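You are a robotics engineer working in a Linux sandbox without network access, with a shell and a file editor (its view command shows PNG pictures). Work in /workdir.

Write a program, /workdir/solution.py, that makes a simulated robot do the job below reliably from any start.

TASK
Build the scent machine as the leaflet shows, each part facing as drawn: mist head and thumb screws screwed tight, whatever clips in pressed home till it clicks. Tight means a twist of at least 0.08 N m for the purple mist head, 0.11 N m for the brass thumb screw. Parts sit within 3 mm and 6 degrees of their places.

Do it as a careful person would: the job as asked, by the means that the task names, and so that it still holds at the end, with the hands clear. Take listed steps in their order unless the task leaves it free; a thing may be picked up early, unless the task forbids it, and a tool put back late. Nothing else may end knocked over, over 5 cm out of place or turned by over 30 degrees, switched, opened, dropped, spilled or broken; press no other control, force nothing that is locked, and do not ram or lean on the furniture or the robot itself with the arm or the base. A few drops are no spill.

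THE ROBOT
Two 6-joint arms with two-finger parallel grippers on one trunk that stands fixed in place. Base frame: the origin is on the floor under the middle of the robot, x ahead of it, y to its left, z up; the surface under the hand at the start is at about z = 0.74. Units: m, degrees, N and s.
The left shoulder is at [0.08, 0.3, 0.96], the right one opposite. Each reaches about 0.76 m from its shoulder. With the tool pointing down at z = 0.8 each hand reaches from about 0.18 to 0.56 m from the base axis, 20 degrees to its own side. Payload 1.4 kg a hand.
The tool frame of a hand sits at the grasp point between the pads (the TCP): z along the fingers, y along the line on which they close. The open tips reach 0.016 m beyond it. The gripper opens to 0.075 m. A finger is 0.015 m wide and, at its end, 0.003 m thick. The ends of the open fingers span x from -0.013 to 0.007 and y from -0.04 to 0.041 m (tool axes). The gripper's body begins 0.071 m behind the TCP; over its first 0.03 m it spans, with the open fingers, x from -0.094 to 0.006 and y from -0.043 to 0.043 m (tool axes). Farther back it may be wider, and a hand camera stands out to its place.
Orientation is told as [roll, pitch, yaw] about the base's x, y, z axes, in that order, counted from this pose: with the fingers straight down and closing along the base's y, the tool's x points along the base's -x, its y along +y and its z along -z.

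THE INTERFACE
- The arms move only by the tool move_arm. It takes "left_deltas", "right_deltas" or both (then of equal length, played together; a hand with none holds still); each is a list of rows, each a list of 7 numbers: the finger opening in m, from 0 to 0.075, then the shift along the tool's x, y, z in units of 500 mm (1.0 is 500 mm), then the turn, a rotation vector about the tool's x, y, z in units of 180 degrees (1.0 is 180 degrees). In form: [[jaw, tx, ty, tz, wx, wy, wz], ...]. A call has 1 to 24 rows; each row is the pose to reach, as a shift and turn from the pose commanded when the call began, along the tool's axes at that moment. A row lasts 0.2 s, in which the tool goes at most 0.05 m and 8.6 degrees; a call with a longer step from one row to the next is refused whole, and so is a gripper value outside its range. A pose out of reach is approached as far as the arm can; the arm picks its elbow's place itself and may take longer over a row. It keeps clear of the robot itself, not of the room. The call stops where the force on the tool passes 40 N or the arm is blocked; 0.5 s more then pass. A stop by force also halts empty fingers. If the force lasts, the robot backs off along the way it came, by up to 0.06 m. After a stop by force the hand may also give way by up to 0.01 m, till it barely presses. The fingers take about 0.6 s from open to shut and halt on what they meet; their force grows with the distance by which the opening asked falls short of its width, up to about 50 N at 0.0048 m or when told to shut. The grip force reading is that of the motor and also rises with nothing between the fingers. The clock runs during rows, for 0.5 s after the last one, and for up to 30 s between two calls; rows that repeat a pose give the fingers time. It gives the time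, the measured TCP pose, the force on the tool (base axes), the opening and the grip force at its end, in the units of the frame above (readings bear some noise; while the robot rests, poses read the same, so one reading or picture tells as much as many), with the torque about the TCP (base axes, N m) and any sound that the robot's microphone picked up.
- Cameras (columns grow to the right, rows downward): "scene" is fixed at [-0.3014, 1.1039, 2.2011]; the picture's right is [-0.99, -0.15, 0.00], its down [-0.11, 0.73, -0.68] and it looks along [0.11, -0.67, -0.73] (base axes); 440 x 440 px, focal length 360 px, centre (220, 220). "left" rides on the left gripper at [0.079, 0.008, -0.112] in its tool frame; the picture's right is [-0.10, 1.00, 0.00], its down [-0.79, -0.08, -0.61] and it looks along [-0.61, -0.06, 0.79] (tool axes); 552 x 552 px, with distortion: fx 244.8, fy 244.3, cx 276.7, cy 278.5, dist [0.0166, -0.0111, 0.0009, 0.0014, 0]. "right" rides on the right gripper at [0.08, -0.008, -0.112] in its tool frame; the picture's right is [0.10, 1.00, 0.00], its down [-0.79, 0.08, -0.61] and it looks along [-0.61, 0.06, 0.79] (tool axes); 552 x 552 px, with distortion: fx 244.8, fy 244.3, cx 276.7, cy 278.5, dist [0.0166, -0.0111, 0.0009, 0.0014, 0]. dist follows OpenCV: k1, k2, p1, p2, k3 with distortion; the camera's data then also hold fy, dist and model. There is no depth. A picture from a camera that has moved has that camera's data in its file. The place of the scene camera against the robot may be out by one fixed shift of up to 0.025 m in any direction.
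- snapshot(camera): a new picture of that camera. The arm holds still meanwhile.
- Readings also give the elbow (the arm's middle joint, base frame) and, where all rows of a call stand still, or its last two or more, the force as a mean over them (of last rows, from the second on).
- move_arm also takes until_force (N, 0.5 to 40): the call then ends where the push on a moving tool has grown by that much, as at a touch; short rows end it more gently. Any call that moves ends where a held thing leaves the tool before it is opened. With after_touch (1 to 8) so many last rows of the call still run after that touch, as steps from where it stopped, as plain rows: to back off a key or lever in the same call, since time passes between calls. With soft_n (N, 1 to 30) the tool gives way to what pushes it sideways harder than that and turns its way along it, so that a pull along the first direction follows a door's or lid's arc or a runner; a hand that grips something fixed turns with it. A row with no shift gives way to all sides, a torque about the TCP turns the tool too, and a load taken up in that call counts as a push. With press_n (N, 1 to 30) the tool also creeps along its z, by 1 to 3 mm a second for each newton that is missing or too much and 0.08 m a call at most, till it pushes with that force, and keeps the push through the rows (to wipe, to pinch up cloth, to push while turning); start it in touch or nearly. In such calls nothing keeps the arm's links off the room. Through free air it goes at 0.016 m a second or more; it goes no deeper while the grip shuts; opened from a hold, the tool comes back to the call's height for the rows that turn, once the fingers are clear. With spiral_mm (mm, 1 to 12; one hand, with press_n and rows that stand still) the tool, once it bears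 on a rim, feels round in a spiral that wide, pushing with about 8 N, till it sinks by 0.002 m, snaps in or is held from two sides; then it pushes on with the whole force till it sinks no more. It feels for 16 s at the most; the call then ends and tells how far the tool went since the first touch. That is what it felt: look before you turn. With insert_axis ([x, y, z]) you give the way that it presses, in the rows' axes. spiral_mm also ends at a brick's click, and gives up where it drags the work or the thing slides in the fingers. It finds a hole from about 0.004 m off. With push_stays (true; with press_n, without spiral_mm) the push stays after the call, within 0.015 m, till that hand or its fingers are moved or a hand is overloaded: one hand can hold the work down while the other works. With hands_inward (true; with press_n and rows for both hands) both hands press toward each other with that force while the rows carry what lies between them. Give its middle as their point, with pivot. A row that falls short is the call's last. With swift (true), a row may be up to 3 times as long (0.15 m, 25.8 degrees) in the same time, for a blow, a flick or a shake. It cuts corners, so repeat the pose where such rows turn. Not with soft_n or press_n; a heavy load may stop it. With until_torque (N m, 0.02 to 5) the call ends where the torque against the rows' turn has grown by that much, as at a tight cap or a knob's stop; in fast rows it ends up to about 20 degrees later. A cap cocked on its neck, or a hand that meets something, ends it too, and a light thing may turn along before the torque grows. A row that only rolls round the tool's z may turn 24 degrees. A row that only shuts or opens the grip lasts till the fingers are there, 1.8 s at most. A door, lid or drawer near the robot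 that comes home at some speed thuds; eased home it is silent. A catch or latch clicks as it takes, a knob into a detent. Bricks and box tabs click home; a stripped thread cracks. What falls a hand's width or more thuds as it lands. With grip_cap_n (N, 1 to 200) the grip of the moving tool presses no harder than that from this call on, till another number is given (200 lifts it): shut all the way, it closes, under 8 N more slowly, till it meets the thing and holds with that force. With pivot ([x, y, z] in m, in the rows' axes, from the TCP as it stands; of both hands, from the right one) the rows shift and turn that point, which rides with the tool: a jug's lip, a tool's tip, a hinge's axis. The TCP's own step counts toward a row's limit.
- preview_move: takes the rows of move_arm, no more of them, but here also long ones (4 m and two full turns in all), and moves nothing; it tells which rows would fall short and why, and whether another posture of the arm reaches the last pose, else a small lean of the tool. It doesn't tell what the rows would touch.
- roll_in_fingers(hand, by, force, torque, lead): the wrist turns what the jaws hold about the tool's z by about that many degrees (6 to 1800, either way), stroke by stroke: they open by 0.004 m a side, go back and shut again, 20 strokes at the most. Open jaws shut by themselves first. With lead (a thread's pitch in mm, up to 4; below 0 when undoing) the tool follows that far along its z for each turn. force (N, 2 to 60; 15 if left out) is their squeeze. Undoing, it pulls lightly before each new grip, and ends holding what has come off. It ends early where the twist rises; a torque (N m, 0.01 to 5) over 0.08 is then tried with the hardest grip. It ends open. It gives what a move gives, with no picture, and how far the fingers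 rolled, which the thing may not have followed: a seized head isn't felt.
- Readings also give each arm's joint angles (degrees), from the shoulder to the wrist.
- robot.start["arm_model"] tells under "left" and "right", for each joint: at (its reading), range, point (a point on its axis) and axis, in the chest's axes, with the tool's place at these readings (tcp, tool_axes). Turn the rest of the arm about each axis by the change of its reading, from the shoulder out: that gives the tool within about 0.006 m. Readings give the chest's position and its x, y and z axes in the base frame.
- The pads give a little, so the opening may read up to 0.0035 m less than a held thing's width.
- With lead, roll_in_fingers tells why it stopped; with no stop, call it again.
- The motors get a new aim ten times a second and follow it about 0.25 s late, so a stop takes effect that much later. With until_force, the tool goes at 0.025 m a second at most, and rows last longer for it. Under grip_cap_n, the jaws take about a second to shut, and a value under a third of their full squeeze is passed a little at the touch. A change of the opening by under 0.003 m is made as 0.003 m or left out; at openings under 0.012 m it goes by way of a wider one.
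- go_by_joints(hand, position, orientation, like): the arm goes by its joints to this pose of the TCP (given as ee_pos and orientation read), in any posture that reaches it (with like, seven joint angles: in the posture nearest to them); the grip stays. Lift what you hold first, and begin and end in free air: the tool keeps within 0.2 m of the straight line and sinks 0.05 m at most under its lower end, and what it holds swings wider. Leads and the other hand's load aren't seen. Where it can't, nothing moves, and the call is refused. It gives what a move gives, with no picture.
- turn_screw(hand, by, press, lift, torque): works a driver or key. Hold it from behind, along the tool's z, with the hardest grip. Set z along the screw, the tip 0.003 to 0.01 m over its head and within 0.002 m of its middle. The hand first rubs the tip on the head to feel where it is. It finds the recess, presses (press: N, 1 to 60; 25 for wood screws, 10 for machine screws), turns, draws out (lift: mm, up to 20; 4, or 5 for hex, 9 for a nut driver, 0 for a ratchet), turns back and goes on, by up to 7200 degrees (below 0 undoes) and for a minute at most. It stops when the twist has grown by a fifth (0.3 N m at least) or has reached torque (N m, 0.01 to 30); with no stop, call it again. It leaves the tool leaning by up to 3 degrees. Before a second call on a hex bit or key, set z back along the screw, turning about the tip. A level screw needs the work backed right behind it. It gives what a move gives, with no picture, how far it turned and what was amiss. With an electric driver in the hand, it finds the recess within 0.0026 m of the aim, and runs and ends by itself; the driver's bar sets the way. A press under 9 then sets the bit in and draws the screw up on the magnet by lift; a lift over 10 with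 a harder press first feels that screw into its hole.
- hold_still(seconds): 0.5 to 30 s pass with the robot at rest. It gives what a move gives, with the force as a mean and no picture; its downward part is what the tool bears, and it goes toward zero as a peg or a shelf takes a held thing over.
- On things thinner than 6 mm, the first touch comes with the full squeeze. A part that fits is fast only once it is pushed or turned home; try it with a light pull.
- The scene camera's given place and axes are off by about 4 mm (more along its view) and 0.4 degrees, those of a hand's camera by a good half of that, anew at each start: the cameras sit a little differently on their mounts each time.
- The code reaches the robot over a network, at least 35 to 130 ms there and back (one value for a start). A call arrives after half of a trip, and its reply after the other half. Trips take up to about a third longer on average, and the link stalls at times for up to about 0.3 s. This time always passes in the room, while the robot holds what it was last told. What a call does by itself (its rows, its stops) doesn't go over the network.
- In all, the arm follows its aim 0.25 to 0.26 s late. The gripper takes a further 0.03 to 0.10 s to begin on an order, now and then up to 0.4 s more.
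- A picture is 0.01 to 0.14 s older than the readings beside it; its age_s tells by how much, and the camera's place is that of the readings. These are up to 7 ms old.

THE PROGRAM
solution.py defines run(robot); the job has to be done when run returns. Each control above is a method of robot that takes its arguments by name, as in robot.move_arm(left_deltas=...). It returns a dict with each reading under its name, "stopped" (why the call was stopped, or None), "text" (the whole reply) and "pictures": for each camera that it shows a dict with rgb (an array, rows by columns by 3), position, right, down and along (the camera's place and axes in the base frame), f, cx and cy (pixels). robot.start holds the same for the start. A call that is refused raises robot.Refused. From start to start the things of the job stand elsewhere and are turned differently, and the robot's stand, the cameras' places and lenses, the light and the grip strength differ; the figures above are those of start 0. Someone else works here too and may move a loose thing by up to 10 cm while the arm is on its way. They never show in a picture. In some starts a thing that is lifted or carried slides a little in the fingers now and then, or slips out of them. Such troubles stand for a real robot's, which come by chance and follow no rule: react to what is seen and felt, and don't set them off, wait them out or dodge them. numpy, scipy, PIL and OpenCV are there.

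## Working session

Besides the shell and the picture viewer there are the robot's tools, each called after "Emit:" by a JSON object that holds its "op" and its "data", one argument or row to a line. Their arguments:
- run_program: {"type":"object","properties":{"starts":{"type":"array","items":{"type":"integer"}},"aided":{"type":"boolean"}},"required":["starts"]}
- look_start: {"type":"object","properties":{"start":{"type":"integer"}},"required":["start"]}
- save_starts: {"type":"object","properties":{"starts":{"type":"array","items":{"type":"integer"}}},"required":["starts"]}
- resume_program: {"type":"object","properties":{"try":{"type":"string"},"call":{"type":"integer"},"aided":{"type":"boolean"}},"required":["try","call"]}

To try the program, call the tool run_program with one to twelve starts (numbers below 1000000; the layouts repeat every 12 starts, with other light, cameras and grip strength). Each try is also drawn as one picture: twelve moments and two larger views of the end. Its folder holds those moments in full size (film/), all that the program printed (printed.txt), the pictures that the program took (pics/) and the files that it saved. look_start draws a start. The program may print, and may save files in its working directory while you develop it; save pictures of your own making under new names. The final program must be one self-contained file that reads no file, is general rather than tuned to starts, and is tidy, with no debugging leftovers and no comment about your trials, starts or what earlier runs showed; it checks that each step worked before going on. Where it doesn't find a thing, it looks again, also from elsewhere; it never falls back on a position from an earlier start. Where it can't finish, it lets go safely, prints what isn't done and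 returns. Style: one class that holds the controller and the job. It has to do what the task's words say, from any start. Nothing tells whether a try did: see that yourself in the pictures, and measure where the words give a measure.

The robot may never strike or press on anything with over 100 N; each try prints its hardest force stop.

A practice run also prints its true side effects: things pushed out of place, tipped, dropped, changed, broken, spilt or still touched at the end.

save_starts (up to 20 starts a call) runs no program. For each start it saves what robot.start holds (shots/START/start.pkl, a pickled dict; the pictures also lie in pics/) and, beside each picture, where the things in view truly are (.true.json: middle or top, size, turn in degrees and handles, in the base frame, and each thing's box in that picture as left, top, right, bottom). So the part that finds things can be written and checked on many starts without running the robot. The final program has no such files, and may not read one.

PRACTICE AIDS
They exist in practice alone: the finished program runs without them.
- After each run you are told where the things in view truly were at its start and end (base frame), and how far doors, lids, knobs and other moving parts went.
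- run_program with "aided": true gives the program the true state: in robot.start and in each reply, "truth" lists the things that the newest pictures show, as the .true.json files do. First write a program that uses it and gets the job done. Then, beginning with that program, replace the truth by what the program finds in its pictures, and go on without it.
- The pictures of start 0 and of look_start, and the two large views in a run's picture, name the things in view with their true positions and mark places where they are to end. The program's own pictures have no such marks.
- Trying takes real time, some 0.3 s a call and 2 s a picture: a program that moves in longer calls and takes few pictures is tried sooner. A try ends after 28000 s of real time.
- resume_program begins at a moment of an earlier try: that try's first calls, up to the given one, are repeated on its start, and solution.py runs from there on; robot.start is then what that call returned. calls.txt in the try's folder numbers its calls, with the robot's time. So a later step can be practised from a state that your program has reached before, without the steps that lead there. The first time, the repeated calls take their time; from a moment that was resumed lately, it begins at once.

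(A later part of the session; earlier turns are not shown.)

```bash
cd /workdir; cat src/r_job.py | tail -n +331; cat src/m_class.py src/o_move.py
```

```text
        def arc(hand, lean):
            T = at(*part.T[:3, 3] + [0, 0, z - 12]) @ about("z", -np.arange(0, 720, 7.5)) @ DOWN
            T = T @ about("y", -lean) @ at(-PAD, 0, -12)
            q, spare = self.reach(hand, T)
            runs = np.array([np.cumprod(spare[k:k + 24] > 5).sum() for k in range(48)])
            k = np.argmax(runs - np.abs(SIDE[hand] * q[:48, 5] - 88) / 1000)
            return T[k:k + runs[k]], runs[k] - lean / 3 + np.min(spare[k:k + max(runs[k], 1)], initial=16) / 4

        z, width, force = KNURLS[part.kind]
        hand, lean = max(product(SIDE, (0, 6, 12)), key=lambda way: arc(*way)[1])
        T, stopped, firm = arc(hand, lean)[0], False, 0
        self.note("arc", hand, lean, len(T), [round(arc(hand, a)[1], 1) for a in (0, 6, 12)])  #DBG
        if len(T) < 7:
            raise Trouble("the %s is too far off to be turned" % part.kind)
        self.travel(hand, at(z=25) @ T[0], width + 14)
        self.register(hand, 5)
        for _ in range(int(step.thread / 7.5 / (len(T) - 1)) + 10):
            self.register(hand)
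            T, to_go = arc(hand, lean)[0], step.thread - part.turned
            if len(T) < 6:
                break
            self.steer(hand, T[0], 3)
            self.settle(hand, T[0], 1.0)
            self.shut(hand, part, width, force)
            # The joints' friction may stop a brisk stroke, so only slow ones count as a test.
            slow = stopped or -70 < to_go < 35
            angles = np.arange(1, 25) * 1.5 if slow else np.arange(1, len(T)) * 7.5
            angles = angles[slow | (to_go < 0) | (angles < to_go - 15)]
            stopped = self.twist(hand, part, angles, (1.8 if slow else 1.15) * step.twist)
            firm = firm + 1 if slow and stopped else 0
            self.set_jaw(hand, width + 14)
            if firm == 2 or part.turned > step.thread + 400:
                break
            self.play(hand, self.command(hand, at(z=3) @ T[apart(T, self.tool(hand))[1].argmin()::-1]))
        self.slide(hand, at(z=30) @ self.tool(hand))
        beyond = part.turned - step.thread
        if not (self.is_in(part, step) and part.lift < (2 if beyond > -60 else 0.3) and (firm == 2 or beyond > 400)):
            raise Trouble("the %s is not tight" % part.kind)

    # ------------------------------------------------------------ the job

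    def next_part(self, kind):
        """A loose part of this kind, freshly located; of several, the least tried, and then the highest."""
        if kind == "cover":
            self.locate_large(self.cover)
            return self.cover
        loose = [part for part in self.parts if part.kind == kind and part.place is None]
        part = min(loose, key=lambda part: (np.inf, 0) if part.T is None else (
            len(part.tries) * (beside_chassis(self.chassis.T, part) > 0), -part.T[2, 3]))
        self.locate(part)
        if kind in ("strap", "wheel") and part.misfits:  # these go on one way up only
            part.T, part.misfits = part.T @ OVER[1], 0
        part.tries.append(part.T)
        return part

    def complete(self, step):
        """Carries out one step of the leaflet, starting over from what is seen whenever something goes wrong."""
        part, presses = None, 0
        for attempt in range(14):
            try:
                if attempt:
                    self.recover()
                if part and self.is_in(part, step) and presses > 1 and (part.lift > 2 or step.kind == "strap"):
                    part.place, part.misfits = None, part.lift <= 2
                if part is None or part.place is None:
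                    part, presses = self.next_part(step.kind), 0
                    self.install(part, step, 0.4 * min(attempt, 6))
                    if not self.is_in(part, step):
                        raise Trouble("the %s does not sit in its place" % step.kind)
                if step.clips and not self.clicks:
                    presses += 1
                    self.press(part)
                if step.twist:
                    self.tighten(part, step)
                return
            except MISHAPS as trouble:
                self.note("TROUBLE", trouble, "" if isinstance(trouble, Trouble) else "EXC " + __import__("traceback").format_exc()[-700:])  #DBG
                print("Starting over, since %s." % trouble)
        raise Trouble("the %s could not be fitted" % step.kind)

    def prepare(self):
        """Takes stock and, if it can, brings the chassis within easy reach."""
        self.take_stock()
        for attempt in range(3):
            try:
                if attempt:
                    self.recover()
                return self.bring_chassis()
            except MISHAPS as trouble:
                self.note("TROUBLE", trouble)  #DBG
                print("Starting over, since %s." % trouble)
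        self.recover()

    def stand_clear(self):
        """Takes both hands away from the work, empty."""
        for attempt in range(3):
            try:
                if attempt or any(self.held.values()):
                    self.machine_known = True
                    self.recover()
                for hand in sorted(SIDE, key=self.parked.get):
                    self.park(hand)
                return
            except MISHAPS as trouble:
                print("Standing clear again, since %s." % trouble)

    def build(self):
        todo = list(STEPS)
        try:
            self.prepare()
            while todo:
                self.complete(todo[0])
                todo.pop(0)
            print("The scent machine is built.")
        except MISHAPS as trouble:
            print("Giving up, since %s. Not done: %s." % (trouble, ", ".join(step.kind for step in todo)))
        self.stand_clear()


def run(robot):
    ScentMachineBuilder(robot).build()
# ---------------------------------------------------------------- the controller and the job


# Poses for a first look, as x, y (to the hand's own side), z, yaw and pitch.
OVERVIEW = [(370, 470, 220, 10, 20), (470, 380, 200, 75, 10), (545, 320, 190, 0, 25), (380, 290, 235, 0, 15),
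            (450, 280, 200, -75, 10), (500, 90, 200, -15, 22), (370, 120, 215, -25, 12), (420, 110, 170, -70, 30)]
WHOLE_TABLE = [(x, y) for x in (375, 505, 635) for y in np.arange(-585, 600, 130)]
HEADROOM = 55  # kept free on the way, for parts that lie where they are not expected


def hand_pose(hand, x, y, z, yaw, pitch):
    return at(x, SIDE[hand] * y, z) @ about("z", SIDE[hand] * yaw) @ about("y", -pitch) @ DOWN


def parking_pose(hand):
    return hand_pose(hand, 220, 430, 260, 20, 0)


def thing_of(kind):
    """T is a thing's pose, if known, place its pose on the chassis once it is in, and tries where it was reached for."""
    return SimpleNamespace(kind=kind, shape=SHAPES[kind], turns=SYMMETRY.get(kind), T=None, place=None, tries=[],
                           misfits=0, turned=0.0)


class Trouble(Exception):
    """A step did not work out."""


MISHAPS = Trouble, ArithmeticError, LookupError, ValueError  # the others come from pictures that make no sense


class ScentMachineBuilder:
    """Finds the parts with the hand cameras and puts the machine together."""

    def __init__(self, robot):
        self.robot, self.reading = robot, robot.start
        self.rng = np.random.default_rng(0)
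        self.errors = {hand: np.zeros(18) for hand in SIDE}
        self.drift = {hand: np.eye(4) for hand in SIDE}  # what the last picture showed beyond the errors
        self.sag = {hand: np.zeros(6) for hand in SIDE}  # how far the joints give under a heavy load
        self.gain = {hand: np.ones(3) for hand in SIDE}
        self.aim = {hand: self.read_pose(hand) for hand in SIDE}  # the pose last commanded
        self.jaw = {hand: JAW_OPEN for hand in SIDE}
        self.mount = {}
        for hand in SIDE:
            picture = robot.start["pictures"][hand]
            camera = at(*(1000 * np.array(picture["position"]) - [0, 0, TABLE_HEIGHT]))
            axes = np.array([picture["right"], picture["down"], picture["along"]])
            camera[:3, :3] = Rotation.from_matrix(axes.T).as_matrix()
            self.mount[hand] = inv(self.aim[hand]) @ camera
        self.held, self.parked, self.together = dict.fromkeys(SIDE), dict.fromkeys(SIDE, False), False
        self.large = {kind: thing_of(kind) for kind in ("chassis", "cover", "fittings tray", "parts tray", "leaflet")}
        self.parts = [thing_of(step.kind) for step in STEPS if step.kind != "cover"]
        self.chassis, self.cover = self.large["chassis"], self.large["cover"]
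        self.chassis.place, self.stand = np.eye(4), np.eye(4)
        self.marks = []  # the things by which the cameras find their places
        self.table, self.last_room, self.machine_known, self.clicks = None, (None, None), True, 0

    # ------------------------------------------------------------ readings

    def read_pose(self, hand):
        T = at(*(1000 * np.array(self.reading[hand + "_ee_pos"]) - [0, 0, TABLE_HEIGHT]))
        T[:3, :3] = Rotation.from_euler("xyz", self.reading[hand + "_orientation"], degrees=True).as_matrix()
        return T @ DOWN

    def joints(self, hand):
        return inverse(hand, self.read_pose(hand))[0]

    def tool(self, hand):
        return self.drift[hand] @ true_pose(hand, self.errors[hand], self.joints(hand))

    def opening(self, hand):
        return 1000 * self.reading[hand + "_gripper_width"]

    # ------------------------------------------------------------ moving

    def reach(self, hand, T):
        """The joint readings that bring the tool to T, and the room left to the limits."""
        return joints_for(hand, self.errors[hand], inv(self.drift[hand]) @ T)

    def command(self, hand, T, give=0.0):
        """The pose to ask for so that the tool gets to T, or as near as it can, where the joints give that much."""
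        return forward(hand, nearest_joints(hand, forward(hand, self.reach(hand, T)[0] + self.sag[hand] + give)))

    def trail(self, hand):
        """By how much each joint falls short of its command."""
        return inverse(hand, self.aim[hand])[0] - self.joints(hand)

    def took(self, hand, pose):
        """Notes a command that the robot has carried out, and any click that it heard meanwhile."""
        self.aim[hand] = pose
        self.clicks += any(sound in self.reading["text"].partition("heard")[2] for sound in ("snap", "click"))

    def go_to(self, hand, pose):
        """Commands a pose outright, by the joints; tells whether the robot took it."""
        try:
            self.reading = self.robot.go_by_joints(
                hand=hand, position=((pose[:3, 3] + [0, 0, TABLE_HEIGHT]) / 1000).tolist(),
                orientation=Rotation.from_matrix((pose @ DOWN)[:3, :3]).as_euler("xyz", degrees=True).tolist(),
                like=list(self.reading[hand + "_joint angles"]))
        except self.robot.Refused:
            return False
        self.took(hand, pose)
        return True

    def relax(self, hand, sink=0.0):
        """Takes the command, which a push or a stop leaves unknown, back to where the tool is."""
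        for lift in (-sink, 2, 8):
            q = nearest_joints(hand, at(z=lift) @ self.read_pose(hand)) + self.sag[hand]
            if self.go_to(hand, forward(hand, nearest_joints(hand, forward(hand, q)))):
                return
        raise Trouble("the %s arm does not take its commands" % hand)

    def send(self, hand, poses, **options):
        """One call of move_arm through these commanded poses, or as near them as the arm gets."""
        poses = forward(hand, nearest_joints(hand, poses))
        steps = step_between(np.eye(4), inv(self.aim[hand]) @ poses)
        rows = np.c_[np.full(len(steps), self.jaw[hand] / 1000), steps[:, :3] / 500, steps[:, 3:] / 180]
        try:
            self.reading = self.robot.move_arm(**{hand + "_deltas": rows.tolist()}, **options)
        except self.robot.Refused as refusal:
            raise Trouble("a move of the %s hand was refused (%s)" % (hand, refusal))
        self.took(hand, poses[-1])

    def play(self, hand, poses, jaw=None, slack=1.0, **options):
        """Runs through commanded poses, one a row; slack tells how much more than usual the tool may trail them."""
        self.jaw[hand] = self.jaw[hand] if jaw is None else min(jaw, JAW_OPEN)
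        poses = np.r_[stepped(self.aim[hand], poses[0], 48, 8)[:-1], poses]
        for k in range(0, len(poses), 24):
            self.send(hand, poses[k:k + 24], **options)
            behind = np.max(apart(self.aim[hand], self.read_pose(hand)) / np.array([45, 10]))
            if self.reading["stopped"] or "out of reach" in self.reading["text"] or behind > slack:
                self.note("behind", apart(self.aim[hand], self.read_pose(hand)), self.joints(hand), self.trail(hand))  #DBG
                raise Trouble("the %s hand did not get through its move (%s)" % (hand, self.reading["stopped"]))

    def lean(self, hand, poses, forces, point):
        """Takes the tool through these poses while a point, given in its axes, bears down with these forces."""
        poses = self.command(hand, poses, np.outer(forces, joint_give(hand, self.joints(hand), point)))
        self.play(hand, np.r_[stepped(self.aim[hand], poses[0], 10, 3), poses[1:]], slack=1 + np.max(forces) / 5)

    def slide(self, hand, T, step=8.0, jaw=None, **options):
        """Moves the tool straight to T, by so many mm a row."""
        self.play(hand, stepped(self.aim[hand], self.command(hand, T), step, min(step / 2, 7)), jaw, **options)

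    def set_jaw(self, hand, jaw, **options):
        self.play(hand, np.array([self.aim[hand]] * 2), jaw, **options)

    def room(self, *left_out):
        """The relief of all known things but these, widened by several radii."""
        things = self.others(*left_out, *self.held.values())
        key = [thing.T.tobytes() for thing in things]
        if key != self.last_room[0]:
            relief = relief_of(things)
            self.last_room = key, {radius: widened(relief, radius) for radius in (1, 3, 5, 6, 8, 12)}
        return self.last_room[1]

    def moving_points(self, hand):
        """Points on the gripper and on what it holds, in the tool's axes."""
        near, far = hand_points(max(self.opening(hand), self.jaw[hand]))
        part = self.held[hand]
        return np.r_[near[::5], far, apply(part.grip, hull_points(part.kind)) if part else near[:0]]

    def travel(self, hand, T, jaw=None):
        """Takes the tool to T by the lowest way that clears everything on the table."""
        if not self.parked[OTHER[hand]] and not self.together:
            self.park(OTHER[hand])
        self.jaw[hand] = self.jaw[hand] if jaw is None else min(jaw, JAW_OPEN)
        self.drift[hand], self.parked[hand] = np.eye(4), False
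        if self.held[hand]:
            self.held[hand].views = []
        relief, points = np.maximum(self.room()[12], HEADROOM), self.moving_points(hand)
        start, goal = self.aim[hand], self.command(hand, T)
        line = forward(hand, np.linspace(inverse(hand, start)[0], inverse(hand, goal)[0], 50))

        def lifted(poses, level):
            q = nearest_joints(hand, at(z=np.maximum(level - poses[..., 2, 3], 0)) @ poses)
            return q, forward(hand, q)

        def clearance(q):
            return gap_over(relief, apply(true_pose(hand, self.errors[hand], q - self.sag[hand]), points))

        for level in np.arange(line[:, 2, 3].min(), 400, 15):
            q, cruise = lifted(line, level)
            if clearance(q).min() > 18 + 15 * self.sag[hand].any():
                break
        else:
            raise Trouble("there is no free way for the %s hand" % hand)
        pace = (28, 5) if self.held[hand] else (45, 7.3)
        up, down = (lifted(end, np.linspace(end[2, 3], level, 20))[1] for end in (start, goal))
        legs = np.r_[start[None], up], np.r_[up[-1:], cruise], np.r_[down[::-1], goal[None]]
        rows = [thinned(leg, *pace) for leg in legs if np.max(apart(leg[0], leg)) > 0.01]
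        self.play(hand, np.concatenate([np.r_[leg, leg[-1:]] for leg in rows] + [goal[None]]))

    def park(self, hand):
        """Takes a hand out of the way, beside the table."""
        self.parked[OTHER[hand]], other = True, self.parked[OTHER[hand]]
        try:
            self.travel(hand, parking_pose(hand))
        finally:
            self.parked[OTHER[hand]] = other
        self.parked[hand] = True

    def viewpoint(self, hand, point, taken, distance, part):
        """A hand's pose for a close look at a point, from another side than the views taken; None if there is none."""
        yaw, pitch, far = (a.ravel() for a in np.meshgrid(np.arange(0, 360, 15), (0, 15, 30, 42), (1, 1.2, 1.5)))
        T = at(*point) @ about("z", yaw) @ about("y", -pitch) @ DOWN
        T = T @ at(*-apply(self.mount[hand], np.outer(far * distance, unit(np.array([0, -0.42, 1])))).T)
        q, spare = joints_for(hand, self.errors[hand], T)
        eyes = (T @ self.mount[hand])[:, :3, 3]
        cost = (3 * far + np.abs(pitch - 28) / 40 + np.abs(q - self.joints(hand)).max(1) / 150
                + 0.3 * np.maximum(8 - spare, 0) + 0.3 * self.rng.random(len(T)))
        for view in taken:
            cost += 5 * np.maximum(unit(eyes - point) @ unit(view.T[:3, 3] - point) - 0.6, 0)
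        for thing in self.others(part):
            run = cast(thing.shape, apply(inv(thing.T), eyes), unit(point - eyes) @ thing.T[:3, :3])[0]
            cost += 4 * (run < norm(point - eyes, axis=1) - 12)
        relief = np.maximum(self.room()[12], HEADROOM)
        clear = gap_over(relief, apply(T, np.concatenate(hand_points(JAW_OPEN, 2)))) > 22
        cost[~clear | (spare < 2)] = np.inf
        return T[cost.argmin()] if np.isfinite(cost.min()) else None

    def view_from(self, hand):
        view = self.snap(hand)
        self.mask_fingers(view)
        return view

    def look(self, hand):
        """A view from where the hand is, corrected by the landmarks in it."""
        view = self.view_from(hand)
        self.drift[hand] = self.anchor(view) @ self.drift[hand]
        return view

    def look_at(self, point, taken=(), distance=160.0, part=None):
        """A list of one close view of a point, or an empty one where no hand gets there."""
        for hand in sorted(SIDE, key=lambda hand: -SIDE[hand] * point[1]):
            T = self.viewpoint(hand, point, taken, distance, part)
            if T is not None:
                self.travel(hand, T, JAW_OPEN)
                return [self.look(hand)]
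        return []
```

```bash
cd /workdir; cat src/n_see.py src/p_survey.py
```

```text
    # ------------------------------------------------------------ looking

    def others(self, *left_out):
        """All things whose place is known, but for these."""
        return [t for t in (*self.large.values(), *self.parts) if t.T is not None and all(t is not u for u in left_out)]

    def snap(self, hand):
        picture = self.robot.snapshot(camera=hand)["pictures"][hand]
        gain = table_gain(picture["rgb"])
        if gain is not None:
            self.gain[hand] = gain
        view = make_view(picture, self.gain[hand], self.tool(hand) @ self.mount[hand])
        view.hand, view.q, view.jaw = hand, self.joints(hand), self.opening(hand)
        for holder, part in self.held.items():
            if part:
                part.T = self.tool(holder) @ part.grip
                if holder != hand:
                    view.screens = [SimpleNamespace(shape=solid(finger_pieces(part.width), 20), T=self.tool(holder))]
        return view

    def mask_fingers(self, view):
        view.free &= 1 - outline_mask(view, finger_pieces(view.jaw), view.T @ inv(self.mount[view.hand]), 2)

    def fit_mount(self, hand, views):
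        """Finds how the camera truly sits on the hand, from the outline of the open fingers."""
        for view in views:
            view.T = self.mount[hand]
        pairs = [(view, solid(finger_pieces(view.jaw, 4)), np.eye(4), []) for view in views]
        for _, shape, _, _ in pairs:
            shape.sharp[:] = False
        fits = [fit_edges(pairs, at(*start), spread(2, 0.25), (6, 4, 3, 2, 1.5, 1.5), np.eye(4))
                for start in ((0, 0, 0), (2, 2, 0), (2, -2, 0), (-2, 2, 0), (-2, -2, 0))]
        best = max(fits, key=lambda fit: fit.support)
        self.mount[hand] = inv(best.T) @ self.mount[hand]
        self.note("mount", hand, best.support, step_between(np.eye(4), best.T))  #DBG

    def place_cameras(self, views):
        for view in views:
            view.T = true_pose(view.hand, self.errors[view.hand], view.q) @ self.mount[view.hand]

    def sight(self, thing, view, T, doubt):
        """Fits a large thing, believed within about doubt mm of T, in a single view."""
        starts, reaches = [T], (3, 2, 2, 1.5)
        if doubt > 3:
            cov = spread([0.7, 0.7, 0.35], [0.06, 0.06, 0.14]) * doubt ** 2
            tried, scores = climb(partial(likeness, [view], thing.shape), np.array([T] * 4), cov, self.rng, 6)
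            starts = tried[np.argsort(-scores)[:2]] if doubt > 10 else [T, tried[scores.argmax()]]
            reaches = (9, 7, 5, 4, 3, 2, 1.5)
        pairs, prior = [(view, thing.shape, np.eye(4), self.others(thing))], spread(doubt, doubt / 5)
        fits = [fit_edges(pairs, start, prior, reaches, T) for start in starts]
        if doubt > 3 and self.table is not None and max(fit.support for fit in fits) < 0.7:
            fits += [fit_edges(pairs, start, prior, (4, 3, 2, 2, 1.5), T)
                     for start in lined_up(view, thing.shape, T, 2 * cov, self.others(thing), self.rng)]
        fit = max(fits, key=lambda fit: fit.support)
        cov = 2 * inv(fit.information + 1e-4 * np.eye(6)) + carried(spread(0.7, 0.12), view.T, T[:3, 3])
        return SimpleNamespace(thing=thing, hand=view.hand, q=view.q, T=fit.T, seen=inv(view.T) @ fit.T, cov=cov,
                               support=fit.support, count=fit.count)

    def showing(self, thing, T, views):
        """The views that show much of a thing at T, the best first."""
        points = apply(T, thing.shape.points[::7])
        share = [in_sight(v, points, self.others(thing)).mean() for v in views]
        merit = [s / norm(v.T[:3, 3] - T[:3, 3]) for s, v in zip(share, views)]
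        return [views[k] for k in np.argsort(merit)[::-1] if share[k] > 0.3]

    def find_large(self, thing, views, doubt):
        """Searches the table for the chassis, the cover, the leaflet or a tray; tells whether it was found."""
        x, y, yaw = (a.ravel() for a in np.mgrid[320:760:25, -540:541:25, -180:180 if thing.kind == "chassis" else 0:15])
        T = at(x + 350 * (thing.kind == "leaflet"), y, TRAY_FLOOR * (thing.kind == "cover")) @ about("z", yaw)
        rest = [without(view, self.others(thing)) for view in views]
        scores, starts = likeness(rest[::2], thing.shape, T), []
        if thing.kind == "fittings tray" and self.cover.T is not None:
            scores[apart(T, self.cover.T)[0] < 200] = -1
        for _ in range(3):
            starts.append(T[scores.argmax()])
            scores[apart(T, starts[-1])[0] < 120] = -1
        score = partial(likeness, rest, thing.shape)
        starts, scores = climb(score, np.array(starts), spread([14, 14, 0], [0, 0, 7]), self.rng, 6)
        if thing.kind == "leaflet":
            thing.T = starts[scores.argmax()] if scores.max() > 0.25 else None
            return thing.T is not None
        turns = about("z", np.arange(0, 360, 90 if "tray" in thing.kind else 180))
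        best, thing.T = 0.0, None

        def try_out(poses, doubt):
            nonlocal best
            shown = self.showing(thing, poses[0], views)[:4]
            for T in poses:
                fits = [self.sight(thing, view, T, doubt) for view in shown]
                merits = [fit.count * max(fit.support - 0.45, 0) for fit in fits]
                self.note("large", thing.kind, T[:2, 3], np.array([f.support for f in fits]), sum(merits))  #DBG
                if sum(merits) > best:
                    best, thing.T = sum(merits), levelled(fits[np.argmax(merits)].T, T[2, 3])

        for start in starts[scores > 0.7 * scores.max()]:
            try_out(start @ turns, doubt)
        if thing.kind == "parts tray" and self.cover.T is not None:
            try_out([levelled(self.cover.T @ COVER_TO_TRAY, 0)], doubt)
        if thing.T is not None:
            try_out(thing.T @ turns, doubt / 2)
        return thing.T is not None

    def calibrate_arms(self, views):
        """Finds the large things, and from them how far the arms' readings are off."""
        def take(marks, doubt):
            found = [self.sight(t, view, t.T, doubt) for t in marks for view in self.showing(t, t.T, views)]
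            self.note("sight", np.array([s.support for s in found]))  #DBG
            return [s for s in found if s.support > max(0.5, 0.72 * max(s.support for s in found))]

        sightings = []
        for thing in self.large.values():
            doubt = 7 if sightings else 20
            if self.find_large(thing, views, doubt) and thing.kind in LANDMARKS:
                sightings += take([thing], doubt)
                if sightings:
                    self.errors = calibrate(self.errors, sightings, self.mount)
                    self.place_cameras(views)
        self.marks = [thing for thing in self.others() if thing.kind in LANDMARKS]
        sightings = take(self.marks, 2)
        if sightings:
            self.errors = calibrate(self.errors, sightings, self.mount)
            self.place_cameras(views)
        for view in views:
            self.anchor(view)

    def ground(self, *left_out):
        """What loose parts may rest on."""
        relief = relief_of(t for t in self.others(*left_out) if t.kind != "leaflet")
        return SimpleNamespace(relief=relief, wide=widened(relief, 2), narrow=widened(relief, -3))

    def find_table(self, views):
        """Outlines the table top."""
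        points = np.stack(np.broadcast_arrays(*np.mgrid[200:900:10, -780:781:10], 0), -1)
        votes, weights = 0.0, 0.4
        for view in views:
            pixels = project(view, points)[0]
            weight = pick_pixels(view.free, pixels)
            votes += weight * colour_table()[pick_pixels(view.codes, pixels), COLOUR_INDEX["table"]]
            weights += weight
        top = cv2.morphologyEx((votes / weights > 0.5).astype("u1"), cv2.MORPH_OPEN, np.ones((3, 3)))
        corners = np.concatenate([points[top > 0]] + [apply(t.T, t.shape.corners) for t in self.marks])
        self.table = np.zeros(MAP_SIZE, "u1")
        cv2.fillConvexPoly(self.table, cv2.convexHull((corners[:, :2] - MAP_CORNER)[:, ::-1].astype("i4")), 1)

    def seeing(self, point, views, part, count=5):
        """The nearest views that have a point in sight."""
        others = self.others(part)
        around = point + np.array([(0, 0, 4), (12, 0, 4), (-12, 0, 4), (0, 12, 4), (0, -12, 4)])
        views = sorted(views, key=lambda view: norm(view.T[:3, 3] - point))
        return list(islice((view for view in views if in_sight(view, around, others).mean() > 0.5), count))

    def judge(self, part, views, T, cov, prior=None):
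        """Fits a part's edges, starting at T, and rates the result by edges and colours together."""
        others = [t for t in self.others(part) if apart(t.T, T)[0] < t.shape.radius + 150]
        pairs = [(view, part.shape, np.eye(4), others) for view in views]
        fit = fit_edges(pairs, T, cov, prior=prior, slack=0.2 if views[0].T is views[-1].T else 0.8)
        fit.likeness = likeness(views, part.shape, fit.T[None], others)[0]
        fit.merit = fit.support + min(0.6 * fit.likeness, 0.6 * fit.support + 0.1)
        return fit

    def refit(self, part, views, T, cov):
        """The best of several fits of a part that is believed at T with this covariance."""
        def surprise(poses):
            off = step_between(T, poses)
            return 0.006 * (off @ inv(cov) * off).sum(-1)

        coloured = climb(lambda poses: likeness(views, part.shape, poses) - surprise(poses),
                         np.array([T] * 3), cov, self.rng, 6)[0]
        drawn = nudged(T, self.rng.multivariate_normal(np.zeros(6), cov, 6))
        fits = [self.judge(part, views, start, cov, T) for start in (T, *coloured, *drawn)]
        return max(fits, key=lambda fit: fit.merit - surprise(fit.T))

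    def fit_about(self, part, views, point, ground):
        """The resting pose in which a part best explains what the views show around a point of its colour."""
        def score(T):
            return likeness(views, part.shape, T) - 0.03 * unrest(ground, part.kind, T)

        def best_of(turns, count, cov, rounds):
            turns = np.repeat(turns, 1 + 300 // len(turns), 0)
            within = self.rng.normal(size=(len(turns), 3)) * (1 + 0.3 * np.abs(part.shape.corners).max(0))
            T = at(*point) @ turns @ at(*(within - colour_middle(part.shape)).T)
            for _ in range(2):
                T = at(*np.outer(-ray / ray[2], np.clip(gap_over(ground.narrow, apply(T, hull)), -25, 25))) @ T
            return climb(score, T[np.argsort(-score(T))[:count]], cov, self.rng, rounds, 20)

        def tried(T, cov):
            fit = self.judge(part, views, T, cov)
            fit.merit -= 0.03 * unrest(ground, part.kind, fit.T)
            fit.rank = fit.merit - oddness(part.kind, fit.T)
            return fit

        ray = unit(np.sum([unit(view.T[:3, 3] - point) for view in views], 0) + [0, 0, 0.3])
        hull, yaws, far = hull_points(part.kind), about("z", np.arange(0, 360, 10)), 1 + part.shape.radius / 8
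        square = [best_of(yaws @ turn, 4, spread([far, far, 1], [0, 0, 10]), 5) for turn in RESTING[part.kind]]
        top = max(scores.max() for _, scores in square)
        if top < 0.06:
            return None
        turns = nudged(np.eye(4), np.c_[np.zeros((900, 3)), Rotation.random(900, self.rng).as_rotvec(True)])
        T, scores = best_of(turns, 8, spread([4, 4, 3], 14), 4)
        T = np.r_[T, [poses[scores.argmax()] for poses, scores in square]]
        T, scores = climb(score, T, spread(2, 8), self.rng, 5, 24)
        flat, free = spread([3, 3, 1.5], [1, 1, 8]), spread([3, 3, 2], 8)
        fits = [tried(T[k], free) for k in np.argsort(-scores)[:4]]
        fits += [tried(poses[k], flat) for n, (poses, scores) in enumerate(square)
                 for k in np.argsort(-scores)[:2] if scores[k] > 0.6 * top or n == 0]
        if part.kind == "nozzle":
            fits.append(tried(at(*point[:2], height(ground.narrow, point) + 9.5), flat))
        best = max(fits, key=lambda fit: fit.rank)
        if best.merit > 0.4:
            starts = nudged(best.T, np.outer([0, 0, 0, 90, 180, 270], [0, 0, 0, 0, 0, 1]))
            starts = np.r_[starts[3:], at(z=[-4, -8, -12]) @ best.T,
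                           climb(score, starts, spread([far, far, 2], [3, 3, 8]), self.rng, 6, 30)[0]]
            fits += [tried(T, spread([3, 3, 2], 5)) for T in starts]
        return max(fits, key=lambda fit: fit.rank)

    def search(self, parts, views, ruled_out):
        """Searches the views for parts whose place is not known, the most striking colours first."""
        grid = np.stack(np.mgrid[260:820:4, -700:700:4], -1)
        ground = self.ground()
        heights = height(ground.narrow, grid)[..., None] + np.array([7.0, 18, 31, 43])
        points = np.stack(np.broadcast_arrays(grid[..., :1], grid[..., 1:], heights), -1).astype("f4")
        inside = height(widened(self.table, 6), grid)[..., None]
        boards = [t for t in self.others() if t.kind == "leaflet"]
        views = [without(view, boards) for view in views]
        bulky, spots = [t for t in self.others() if t.kind in HEAVY], []
        for view in views:
            pixels, depth = project(view, points)
            spots.append((pixel_index(view.free, pixels), (1e5 / np.maximum(depth, 200) ** 2).astype("f2"),
                          np.float32(0.3) + np.float32(0.7) * without(view, bulky).free))
        for kind in sorted({part.kind for part in parts}, key=list(SHAPES).index):
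            wanted, colour = [part for part in parts if part.kind == kind], main_colour(SHAPES[kind])
            rest = [without(view, self.others(), CONFUSED.get(colour, [colour])) for view in views]
            votes, weights = 0.0, 1.0
            for view, (k, weight, open_ground) in zip(rest, spots):
                weight = weight * view.free.take(k)
                votes, weights = votes + weight * (signs_of(kind, view) * open_ground).take(k), weights + weight
            blur = 0.3 if kind == "nozzle" else min(SHAPES[kind].radius / 20, 1.5)
            votes = cv2.GaussianBlur((votes / weights).astype("f4"), (0, 0), blur) * inside
            found, ground = [], self.ground()
            for _ in range(len(wanted) + 11):
                k = np.unravel_index(votes.argmax(), votes.shape)
                if votes[k] < 0.04 or sum(fit.merit > SURE for fit in found) >= len(wanted):
                    break
                point, shown, vote = points[k].astype(float), self.seeing(points[k], rest, wanted[0]), votes[k]
                self.note("vote", votes[k])  #DBG
                votes[norm(grid - point[:2], axis=-1) < 18] = 0
                fit = self.fit_about(wanted[0], shown, point, ground) if shown else None
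                self.note("spot", kind, point, len(shown), fit and (fit.T[:3, 3], round(fit.support, 2), round(fit.likeness, 2)))  #DBG
                known = [other.T for other in found] + [T for what, T in ruled_out if what == kind]
                if fit and fit.merit > POSSIBLE and all(apart(fit.T, T)[0] > 10 for T in known):
                    fit.T, fit.rank = right_way_up(kind, shown, fit.T), fit.rank + vote / 2
                    found.append(fit)
                    near = (norm(grid - fit.T[:2, 3], axis=-1) < 70) & (fit.merit > LIKELY)
                    near[near] = (depth_in(SHAPES[kind], apply(inv(fit.T), points[near])) > -8).any(-1)
                    votes[near] = 0
                    if len(wanted) > 1 and fit.merit > LIKELY:
                        rest = [without(view, [SimpleNamespace(shape=SHAPES[kind], T=fit.T)]) for view in rest]
            for part, fit in zip(wanted, sorted(found, key=lambda fit: -fit.rank)):
                part.T, part.merit = fit.T, fit.merit
                part.fit = fit  #DBG

    def anchor(self, view):
        """Corrects a view's pose by the things that stand still; gives the correction."""
        tool = view.T @ inv(self.mount[view.hand])
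        pairs = [(view, t.shape, inv(tool) @ t.T, self.others(t)) for t in self.marks]
        fit = fit_edges(pairs, tool, spread(1.2, 0.25), (4, 3, 2, 1.5))
        correction = tool @ inv(fit.T) if fit.support > 0.45 and fit.count > 80 else np.eye(4)
        view.T = correction @ view.T
        self.note("anchor", view.hand, fit.support, fit.count, step_between(tool, correction @ tool))  #DBG
        return correction

    def note(self, *words):  #DBG
        pass  #DBG
    def picture(self, *words):  #DBG
        pass  #DBG
    def save(self, *words):  #DBG
        pass  #DBG
    def true(self, *words):  #DBG
        pass  #DBG


    # ------------------------------------------------------------ finding things

    def overview(self, lift):
        """Pictures of the whole table from well above it."""
        views = []
        for hand in SIDE:
            for x, y, z, yaw, pitch in OVERVIEW:
                self.travel(hand, hand_pose(hand, x, y, z + lift, yaw, pitch), JAW_OPEN)
                views.append(self.snap(hand))
        return views

    def sweep(self, spots, earlier=()):
        """Close views of many spots on the table, from other sides than the earlier ones."""
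        views = []
        for side in sorted(SIDE, key=self.parked.get):
            for x, y in sorted((s for s in spots if (s[1] > 0) == (side == "left")), key=lambda s: (abs(s[1]), s[0])):
                point = np.array([x, y, 0.0])
                point[2] = 10 + height(self.room()[1], point)
                if height(self.table, point) and point[2] < 130:
                    near = [view for view in (*earlier, *views) if norm(view.point - point) < 200]
                    for view in self.look_at(point, near, 175):
                        view.point = point
                        views.append(view)
        return views

    def take_stock(self):
        """Finds the large things, calibrates the arms on them and finds the parts."""
        for hand in SIDE:
            self.parked[hand] = self.go_to(hand, parking_pose(hand))
        views = self.overview(0)
        for hand in SIDE:
            self.fit_mount(hand, [view for view in views if view.hand == hand][::2])
        for lift in (25, -15, None):
            self.place_cameras(views)
            for view in views:
                self.mask_fingers(view)
            self.calibrate_arms(views)
            if len(self.marks) == len(LANDMARKS) and self.cover.T is not None or lift is None:
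                break
            views += self.overview(lift)
        if self.chassis.T is None or self.cover.T is None:
            raise Trouble("the chassis or the cover is not to be seen")
        self.find_table(views)
        close = self.sweep(WHOLE_TABLE)
        self.marks = [thing for thing in self.marks if thing is not self.chassis]
        self.views = views + close  #DBG
        self.save("stock")  #DBG
        self.hunt(self.parts, views, close, SURE)
        if any(part.T is None for part in self.parts):
            close += self.sweep(np.add(WHOLE_TABLE, (-30, 65)), close)
            self.hunt(self.parts, views, close, SURE)

    def hunt(self, parts, views, close, sure):
        """Searches for those parts that are missing, and adds close views of each find that is not that sure."""
        ruled_out = []
        for _ in range(3):
            missing = [part for part in parts if part.T is None]
            if missing and (views or close):
                self.search(missing, [*views, *close], ruled_out)
            doubtful = [(part, part.T) for part in missing if part.T is not None and part.merit < sure]
            for part, T in doubtful:
                close += self.examine(part)
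                ruled_out += [(part.kind, T)] * (part.T is None)
            if not doubtful:
                return

    def examine(self, part):
        """Takes close views of a part from several sides and gives them; forgets its pose if it is not there."""
        views, point = [], apply(part.T, colour_middle(part.shape)[None])[0]
        for _ in range(4 if part.kind == "bridge" else 2):
            for view in self.look_at(point, views, 150, part):
                view.point = point
                views.append(view)
        if not views:
            part.T = None
            return views
        colour, ground = main_colour(part.shape), self.ground(part)
        rest = [without(view, self.others(part), CONFUSED.get(colour, [colour])) for view in views]
        fits = [self.refit(part, views, part.T, spread([3, 3, 1.5], 4)), self.fit_about(part, rest, point, ground)]
        self.note("examine", part.kind, [(round(f.merit, 2), round(f.support, 2), step_between(part.T, f.T)) for f in fits if f])  #DBG
        fit = fits[1] if fits[1] and fits[1].rank > fits[0].merit - oddness(part.kind, fits[0].T) - 0.04 else fits[0]
        plain = [without(view, self.others(part)) for view in views] if colour == "brown" else views
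        fit.T = right_way_up(part.kind, plain, fit.T, part.T[:3, 2])
        for view in views: self.picture(view, part, fit.T, "examine")  #DBG
        part.merit = fit.merit - 0.1 * min(sum(apart(fit.T, T)[0] < 10 for T in part.tries), 3)
        part.T = fit.T if part.merit > LIKELY else None
        return views

    def locate(self, part):
        """Makes sure where a loose part is, searching ever farther afield if it is not where it was."""
        rounds, views = [WHOLE_TABLE, np.add(WHOLE_TABLE, (-30, 65))], []
        if part.T is not None:
            ring = apply(about("z", np.arange(0, 360, 60)), np.array([[100.0, 0, 0]]))[:, 0]
            rounds = [[], (part.T[:3, 3] + ring)[:, :2]] + rounds
            views += self.examine(part)
        for spots in rounds:
            if part.T is None:
                views += self.sweep(spots, views)
                self.hunt([part], [], views, np.inf)
        if part.T is None:
            part.tries = []
            raise Trouble("the %s is not to be found" % part.kind)
        part.turns = SYMMETRY[part.kind]
        if part.kind in LOOK_ALIKE and part.T[2, 2] > 0.9:
            part.turns = part.turns[part.turns[:, 2, 2] > 0.9]

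    def move_machine(self, T):
        """Notes where the chassis is, with all that is in it."""
        for thing in (self.chassis, self.cover, *self.parts):
            if thing.place is not None:
                thing.T = None if T is None else T @ thing.place

    def base(self):
        """What shows best where the machine is."""
        return self.chassis if self.cover.place is None else self.cover

    def locate_large(self, thing):
        """Makes sure where the chassis or the cover is, and searches the table for it if it has been moved."""
        last, views = thing.T, []
        for _ in range(2):
            views += self.look_at(last[:3, 3] + [0, 0, 0.7 * thing.shape.corners[:, 2].max()], views, 230, thing)
        seen = max((self.sight(thing, view, last, 7) for view in views), key=lambda s: s.support, default=None)
        self.note("large", thing.kind, seen and (seen.support, step_between(last, seen.T)))  #DBG
        if seen and seen.support > 0.55:
            thing.T = seen.T
        else:
            views += self.overview(20)
            for view in views:
                self.mask_fingers(view)
            if thing.place is not None:
                self.move_machine(None)
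            if not self.find_large(thing, views, 10):
                thing.T = last
        if thing.place is not None:
            self.move_machine(levelled(thing.T @ inv(thing.place), 0))
        self.machine_known |= thing is self.base()

    def register(self, hand, doubt=1.0):
        """A view from where the hand is, by which the machine's place is set as this arm finds it."""
        view, base = self.view_from(hand), self.base()
        seen = self.sight(base, view, base.T, doubt)
        for wider in (6, 12):
            if seen.support < 0.55:
                seen = max(seen, self.sight(base, view, base.T, wider), key=lambda seen: seen.support)
        self.note("register", doubt, seen.support, seen.count, step_between(base.T, seen.T))  #DBG
        if seen.support < 0.49:
            self.picture(view, base, seen.T, "lost")  #DBG
            self.machine_known = False
            raise Trouble("the machine is not where it was")
        level = levelled(seen.T, base.T[2, 3])
        self.drift[hand], view.T = (level @ inv(seen.T) @ T for T in (self.drift[hand], view.T))
        self.move_machine(level @ inv(base.place))
        return view
```

```bash
cd /workdir; cat src/e_plan.py src/f_grasp.py; cat solution.py; cat dev/build.py
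```

```text
# ---------------------------------------------------------------- room for the gripper

MAP_CORNER, MAP_SIZE = np.array([150.0, -800.0]), (900, 1600)  # one cell a millimetre


def relief_of(things):
    """The height of the highest thing over each spot of the table."""
    relief = np.zeros(MAP_SIZE, "u1")
    for thing in things:
        layer, slices = np.zeros_like(relief), []
        for piece in thing.shape.pieces:
            rings = apply(thing.T, piece.corners)
            if np.ptp(rings[..., 2], axis=1).max() > 2 or norm(np.ptp(rings.mean(1), axis=0)[:2]) > 2:
                rings = np.linspace(rings, np.roll(rings, 1, 1), 12)
                rings = np.linspace(rings[:, 0], rings[:, 1], 24)
            corners = rings.reshape(-1, 3)
            top = corners[:, 2].max()
            for z in top - 2 * np.unique((top - corners[:, 2]) // 2):
                slices.append((z, z - piece.depth, corners[corners[:, 2] > z - 2.01, :2]))
        for _, z, corners in sorted(slices, key=lambda s: s[0]):
            outline = cv2.convexHull(np.round(8 * (corners - MAP_CORNER)[:, ::-1]).astype("i4"))
            cv2.fillConvexPoly(layer, outline, int(np.clip(round(z), 0, 255)), shift=3)
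        relief = np.maximum(relief, layer)
    return relief


def widened(relief, radius):
    """A relief whose heights reach that much farther sideways, or less far if the radius is below 0."""
    kernel = cv2.getStructuringElement(cv2.MORPH_ELLIPSE, (2 * abs(radius) + 1,) * 2)
    return (cv2.dilate if radius > 0 else cv2.erode)(relief, kernel)


def height(relief, points):
    k = np.clip(points[..., :2] - MAP_CORNER + 0.5, 0, np.subtract(MAP_SIZE, 1)).astype(np.intp)
    return relief[k[..., 0], k[..., 1]]


def gap_over(relief, points):
    """How far the lowest of each set of points stays above a relief."""
    return (points[..., 2] - height(relief, points)).min(-1)


@lru_cache
def hull_points(kind):
    return skin(SHAPES[kind].pieces, min(SHAPES[kind].radius / 3.5, 14))


def unrest(ground, kind, T):
    """By how much a part at each pose would hover over the ground or stick in it."""
    points = apply(T, hull_points(kind))
    return np.maximum(gap_over(ground.wide, points) - 1.5, 0) + np.maximum(-gap_over(ground.narrow, points) - 1.5, 0)


def oddness(kind, T):
    """How unusual it is for a part to lie at T."""
    up = T[2, :3]
    square = [np.abs(SYMMETRY[kind][:, :3, :3] @ turn[2, :3] - up).max(1).min() < 0.1 for turn in RESTING[kind]]
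    tumbled = 0.1 - 0.07 * any(square) + (kind in ("bottle", "pump", "nozzle")) * (0.1 + 0.3 * (up[2] < -0.5))
    return tumbled * (not square[0]) + 0.25 * (T[2, 3] > 70)


@lru_cache
def hand_skin():
    """Points on the shut gripper, near its tips and farther back; a fourth number tells which finger each is on."""
    tips, shanks = finger_pieces(0, 3), finger_pieces(0)
    near = skin(tips, 3.5)
    far = skin([piece for piece in shanks if piece.corners[..., 2].max() < -8], 9)
    body = skin(HAND_BODY, 16)
    return (np.c_[near, np.where(near[:, 1] < 0, -1, 1)],
            np.r_[np.c_[far, np.sign(far[:, 1])], np.c_[body, np.zeros(len(body))]])


def hand_points(jaw, every=1):
    """The two sets of points on the gripper, for an opening or for each of several."""
    half = np.asarray(jaw, float)[..., None, None] / 2
    return [points[::every, :3] + points[::every, 3:] * half * [0, 1, 0] for points in hand_skin()]


def crowding(room, T, jaw, give=0.0):
    """A price for how tightly the gripper is hemmed in at each pose; infinite where it collides.

    give: by how much the fingertips may be aimed into what lies under them, as the arm is soft.
    """
    price, jaw = np.full(len(T), np.inf), np.broadcast_to(jaw, len(T))
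    left = np.flatnonzero(gap_over(room[1], apply(T, hand_points(jaw, 9)[0])) > -give)
    near, far = (apply(T[left], points) for points in hand_points(jaw[left]))
    for fine, coarse, gap, cost in ((1, 5, 0.5 - give, 3), (1, 5, 0.5, 1.5), (3, 8, 0.5, 0.5), (6, 12, 0.5, 0)):
        free = (gap_over(room[fine], near) >= gap) & (gap_over(room[coarse], far) >= coarse / 2)
        left, near, far = left[free], near[free], far[free]
        price[left] = cost
    return price


def hands_apart(relative, jaw, other_jaw):
    """The gap between a gripper and another one at each of these poses relative to it."""
    points = apply(relative, np.concatenate(hand_points(other_jaw, 3), -2))
    folded = points.copy()
    folded[..., 1] = np.abs(points[..., 1]) - np.asarray(jaw)[..., None] / 2
    depth = depth_in(ONE_FINGER, folded) + np.clip(-0.15 * (points[..., 2] + 10), 0, 8)
    return -np.maximum(depth, depth_in(BODY, points) + 10).max(-1)


def stepped(A, B, shift, turn):
    """Poses along the straight way from A to B, at most that far and that many degrees apart."""
    distance, angle = apart(A, B)
    count = int(max(distance / shift, angle / turn)) + 1
    return nudged(A, np.outer(np.arange(1, count + 1) / count, step_between(A, B)))


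def thinned(path, shift, turn):
    """As few poses of a dense path as keep the steps within these limits."""
    distance, angle = apart(path[:-1], path[1:])
    progress = np.r_[0, np.cumsum(np.maximum(distance / shift, angle / turn))]
    marks = np.linspace(0, progress[-1], int(progress[-1]) + 2)[1:]
    k = np.clip(np.searchsorted(progress, marks), 1, len(path) - 1)
    share = (marks - progress[k - 1]) / np.maximum(progress[k] - progress[k - 1], 1e-9)
    return nudged(path[k - 1], share[:, None] * step_between(path[k - 1], path[k]))


# ---------------------------------------------------------------- the leaflet, and ways to hold its parts


def step_of(kind, x, y, z, rim, rest=0.0, drop=0.0, tip=0.0, clips=False, pushes=0, twist=0.0, thread=0.0):
    """A part's place on the chassis, and its fastening: a clip, or a thread of so many degrees and that twist in N m.

    rim, rest and drop are heights above that place: where the part first meets its seat, where
    it lies till it is fastened, and from where it may be let go. A part that has a snug pocket
    is tipped by that angle to find it. One that clips is pushed so many times while it is still
    held, and only then left to the fingertips.
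    """
    return SimpleNamespace(kind=kind, place=at(x, y, z), rim=rim, rest=rest, drop=drop, tip=tip, clips=clips,
                           pushes=pushes, twist=twist, thread=thread)


STEPS = [step_of("cell", -74.9, y, 23.2, 12.5, 6, 5.5, tip=5, clips=True) for y in (-38.25, 38.25, -12.75, 12.75)] + [
    step_of("card", 66, -20, 27, 8.5, 4.5, 3, tip=6, clips=True, pushes=2),
    step_of("strap", -75, 0, 35.5, 7, 1.5, clips=True, pushes=2),
    step_of("filter", -8, -46, 24, 12, drop=3, tip=6),
    step_of("fan", -8, -22, 24, 12, drop=3, tip=6),
    step_of("bottle", 68, 25, 27, 12, tip=7),
    step_of("pump", -12, 18, 29, 12, tip=8),
    step_of("tube", 68, 25, 35, 38.5, drop=12),
    step_of("bridge", 5, 18, 54, 7, 1, clips=True, pushes=2),
    step_of("mist head", 68, 25, 64, 18.5, 6, 6, twist=0.08, thread=720),
    step_of("cover", 0, 0, 3, 86, tip=3),
    *(step_of("screw", x, y, 79, 13, 4, 7, twist=0.11, thread=2185) for x, y in SCREW_POSTS),
    step_of("wheel", 45, -47, 87, 8, 2.5, 2, clips=True, pushes=4),
    step_of("nozzle", 68, 25, 89, 8.5, 5.5, 1, clips=True, pushes=4),
]
ALL_ROUND = np.arange(0, 360, 10)
ROUND, HALF_TURN = about("z", ALL_ROUND), about("z", [0, 180])
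OVER = about("x", [0, 180])
EITHER_WAY = (HALF_TURN[:, None] @ OVER).reshape(-1, 4, 4)
# The turns by which a part may be taken for itself.
SYMMETRY = {kind: ROUND for kind in ("pump", "tube", "mist head", "screw", "wheel", "nozzle")} | {
    "cell": about("x", ALL_ROUND), "strap": HALF_TURN, "filter": EITHER_WAY,
    "fan": np.r_[EITHER_WAY, EITHER_WAY @ about("y", 90)],
    "bottle": ROUND[::9], "bridge": HALF_TURN, "card": ROUND[:1], "cover": ROUND[:1], "chassis": ROUND[:1]}
# Parts whose top the cameras cannot tell from their other sides, and the turns that they miss.
LOOK_ALIKE = {"strap": OVER, "wheel": OVER, "filter": OVER, "fan": SYMMETRY["fan"]}
# Where a part may be pinched: the closing axis, the width, the point between the pads, and a price.
PINCHES = {
    "cell": [("y", 14.5, (x, 0, 0), abs(x) / 8) for x in (-14, 0, 14)] + [("x", 49.5, (0, 0, 0), 1.5)],
    "card": [("x", 50, (0, 0, z), 0) for z in (-10, 1, 12)] + [("z", 38, (x, 0, 0), 0.5) for x in (-16, 0, 16)],
    "strap": [("x", 16, (0, y, 1), abs(y) / 30) for y in (-25, 0, 25)] + [("z", 10, (0, y, 0), 1) for y in (-25, 25)],
    "fan": [("y", 12, (0, 0, 13), 0), ("x", 40, (0, 0, 12), 0.2), ("x", 40, (0, 0, -12), 0.2)],
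    "filter": [("y", 8, (0, 0, 13), 0), ("x", 40, (0, 0, 12), 0.2), ("x", 40, (0, 0, -12), 0.2)],
    "bottle": [("y", 35, (0, 0, 3), 0), ("y", 35, (0, 0, -12), 0.5), ("y", 17.5, (0, 0, 18), 1.5)],
    "pump": [("y", 27, (0, 0, 8), 0), ("y", 27, (0, 0, -14), 0.5), ("z", 50, (0, 0, 0), 2)],
    "tube": [("y", 14, (0, 0, 19.5), 0), ("y", 5.6, (0, 0, 0), 1), ("y", 5.6, (0, 0, -14), 1.2)],
    "bridge": [("y", 14, (x, 0, 0), abs(x) / 30) for x in (-14, 0, 14)]
              + [("z", 14, (x, 0, 0), 0.3) for x in (-16, 0, 16)] + [("x", 50, (0, 0, 0), 0.5)],
    "mist head": [("y", 30, (0, 0, 2), 0), ("y", 30, (0, 0, -13), 0.3), ("z", 47.4, (0, 0, 0), 2)],
    "screw": [("y", 20, (0, 0, 7), 0), ("y", 4.8, (0, 0, -6), 1), ("z", 11, (0, 7, 6.5), 1.5)],
    "wheel": [("y", 22, (0, 0, 1), 0), ("z", 14, (0, 6, 0), 1)],
    "nozzle": [("y", 22, (0, 0, -3), 0)],
    "cover": [("y", 14.7, (-2, -5, 88), 0), ("x", 59, (-2, -5, 88), 0.5)],
    "chassis": [],
}
KNURLS = {"mist head": (15, 30, 30), "screw": (20, 20, 200)}  # for screwing: the TCP's height, the width, the grip
APPROACH = 28.0  # the last stretch to a part runs along the fingers
SIGHT_LINE = np.linspace([79, 0, -112 - APPROACH], [0, 0, 8], 16)[:-2]  # from the camera, before that stretch
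ASIDE = 110.0  # how far to their own sides the hands wait before and after they meet
HANDOVER_PRICE = 3.0
RELAY_PRICE = 2.0
STUBBY = "wheel", "nozzle"  # best taken from straight above, and passed on by way of the table
ELBOW_ROOM = 24.0  # parts nearer than this to where the chassis is to stand are set aside first
FOOT = skin([box(230, 135, 0, 0.1, None)], 20)  # points under the chassis
EMPTY = 1.5  # fingers that shut closer than this hold nothing
PAD = -1.5  # the middle of the pads in the tool's x


@lru_cache
def grasps_of(kind):
    """The ways to pinch a part: tool poses in the part's axes, with their widths and prices."""
    frames = [(at(*point) @ {"x": about("z", 90), "y": np.eye(4), "z": about("x", 90)}[axis], width, price)
              for axis, width, point, price in PINCHES[kind]]
    if kind == "chassis":
        # Off its middle, the chassis swings in the fingers unless they close toward that middle.
        frames = [(at(x, y, z) @ about("z", np.degrees(np.arctan2(y, x)) + skew), width,
                   np.hypot(x, y) / 100 * (2 + abs(skew - 90) / 7))
                  for x, y, z, width in ((22, 18, 36, 12), (-34, 48, 60, 13), (45, -47, 58, 12))
                  for skew in range(0, 180, 15)]
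    poses, widths, prices = [], [], []
    for frame, width, price in frames:
        for depth, extra in ((2, 0), (7, 0.1), (11, 0.4), (13, 1.2)):
            T = (frame @ about("y", ALL_ROUND)[:, None] @ HALF_TURN @ at(-PAD, 0, -depth)).reshape(-1, 4, 4)
            near, far = hand_points(width + 3)
            T = T[depth_in(SHAPES[kind], apply(T, near[::2])).max(1) < -0.5]
            T = T[depth_in(SHAPES[kind], apply(T, far[far[:, 2] > -70][::2])).max(1) < -1.5]
            poses, widths, prices = poses + list(T), widths + [width] * len(T), prices + [price + extra] * len(T)
    return SimpleNamespace(poses=np.array(poses), widths=np.array(widths), prices=np.array(prices))


@lru_cache
def meeting_poses(hand):
    """Poses over the middle of the table in which a hand may hold something out to the other one."""
    *pose, spin = (a.ravel() for a in np.meshgrid((400, 460, 520), (-50, 0, 50), (150, 190, 230), np.arange(-150, -20, 20),
                                                  np.arange(15, 110, 15), np.arange(0, 360, 15)))
    return hand_pose(hand, *pose) @ about("z", spin)


def way_to_meet(hand, T, count):
    """So many poses on the way by which a hand leaves a meeting at T: back along the fingers, then to its own side."""
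    return np.array([at(y=SIDE[hand] * y) @ T @ at(z=-APPROACH - 12) for y in np.linspace(0, ASIDE, count)])


def beside_chassis(T, part):
    """The gap between a part and the chassis at each pose."""
    return (np.abs(apply(inv(T) @ part.T, part.shape.corners)[..., :2]) - [115, 67.5]).max(-1).min(-1)
import sys;sys.path.insert(0,'/workdir/dev')
from devrun import *
def run(robot):
    Dev(Spy(robot)).go(-1,99)
    import resource;open('log.txt','a').write('RSS %d MB\n'%(resource.getrusage(0).ru_maxrss/1024))
"""python3 dev/build.py [final]: joins src/*.py into dev/main.py (and, with 'final', strips #DBG lines into solution.py)"""
import glob,sys
src=''.join(open(f).read() for f in sorted(glob.glob('/workdir/src/[a-z]_*.py')))
open('/workdir/dev/main.py','w').write(src)
if 'final' in sys.argv:
    open('/workdir/solution.py','w').write(''.join(l for l in src.splitlines(True) if '#DBG' not in l).rstrip()+'\n')
```

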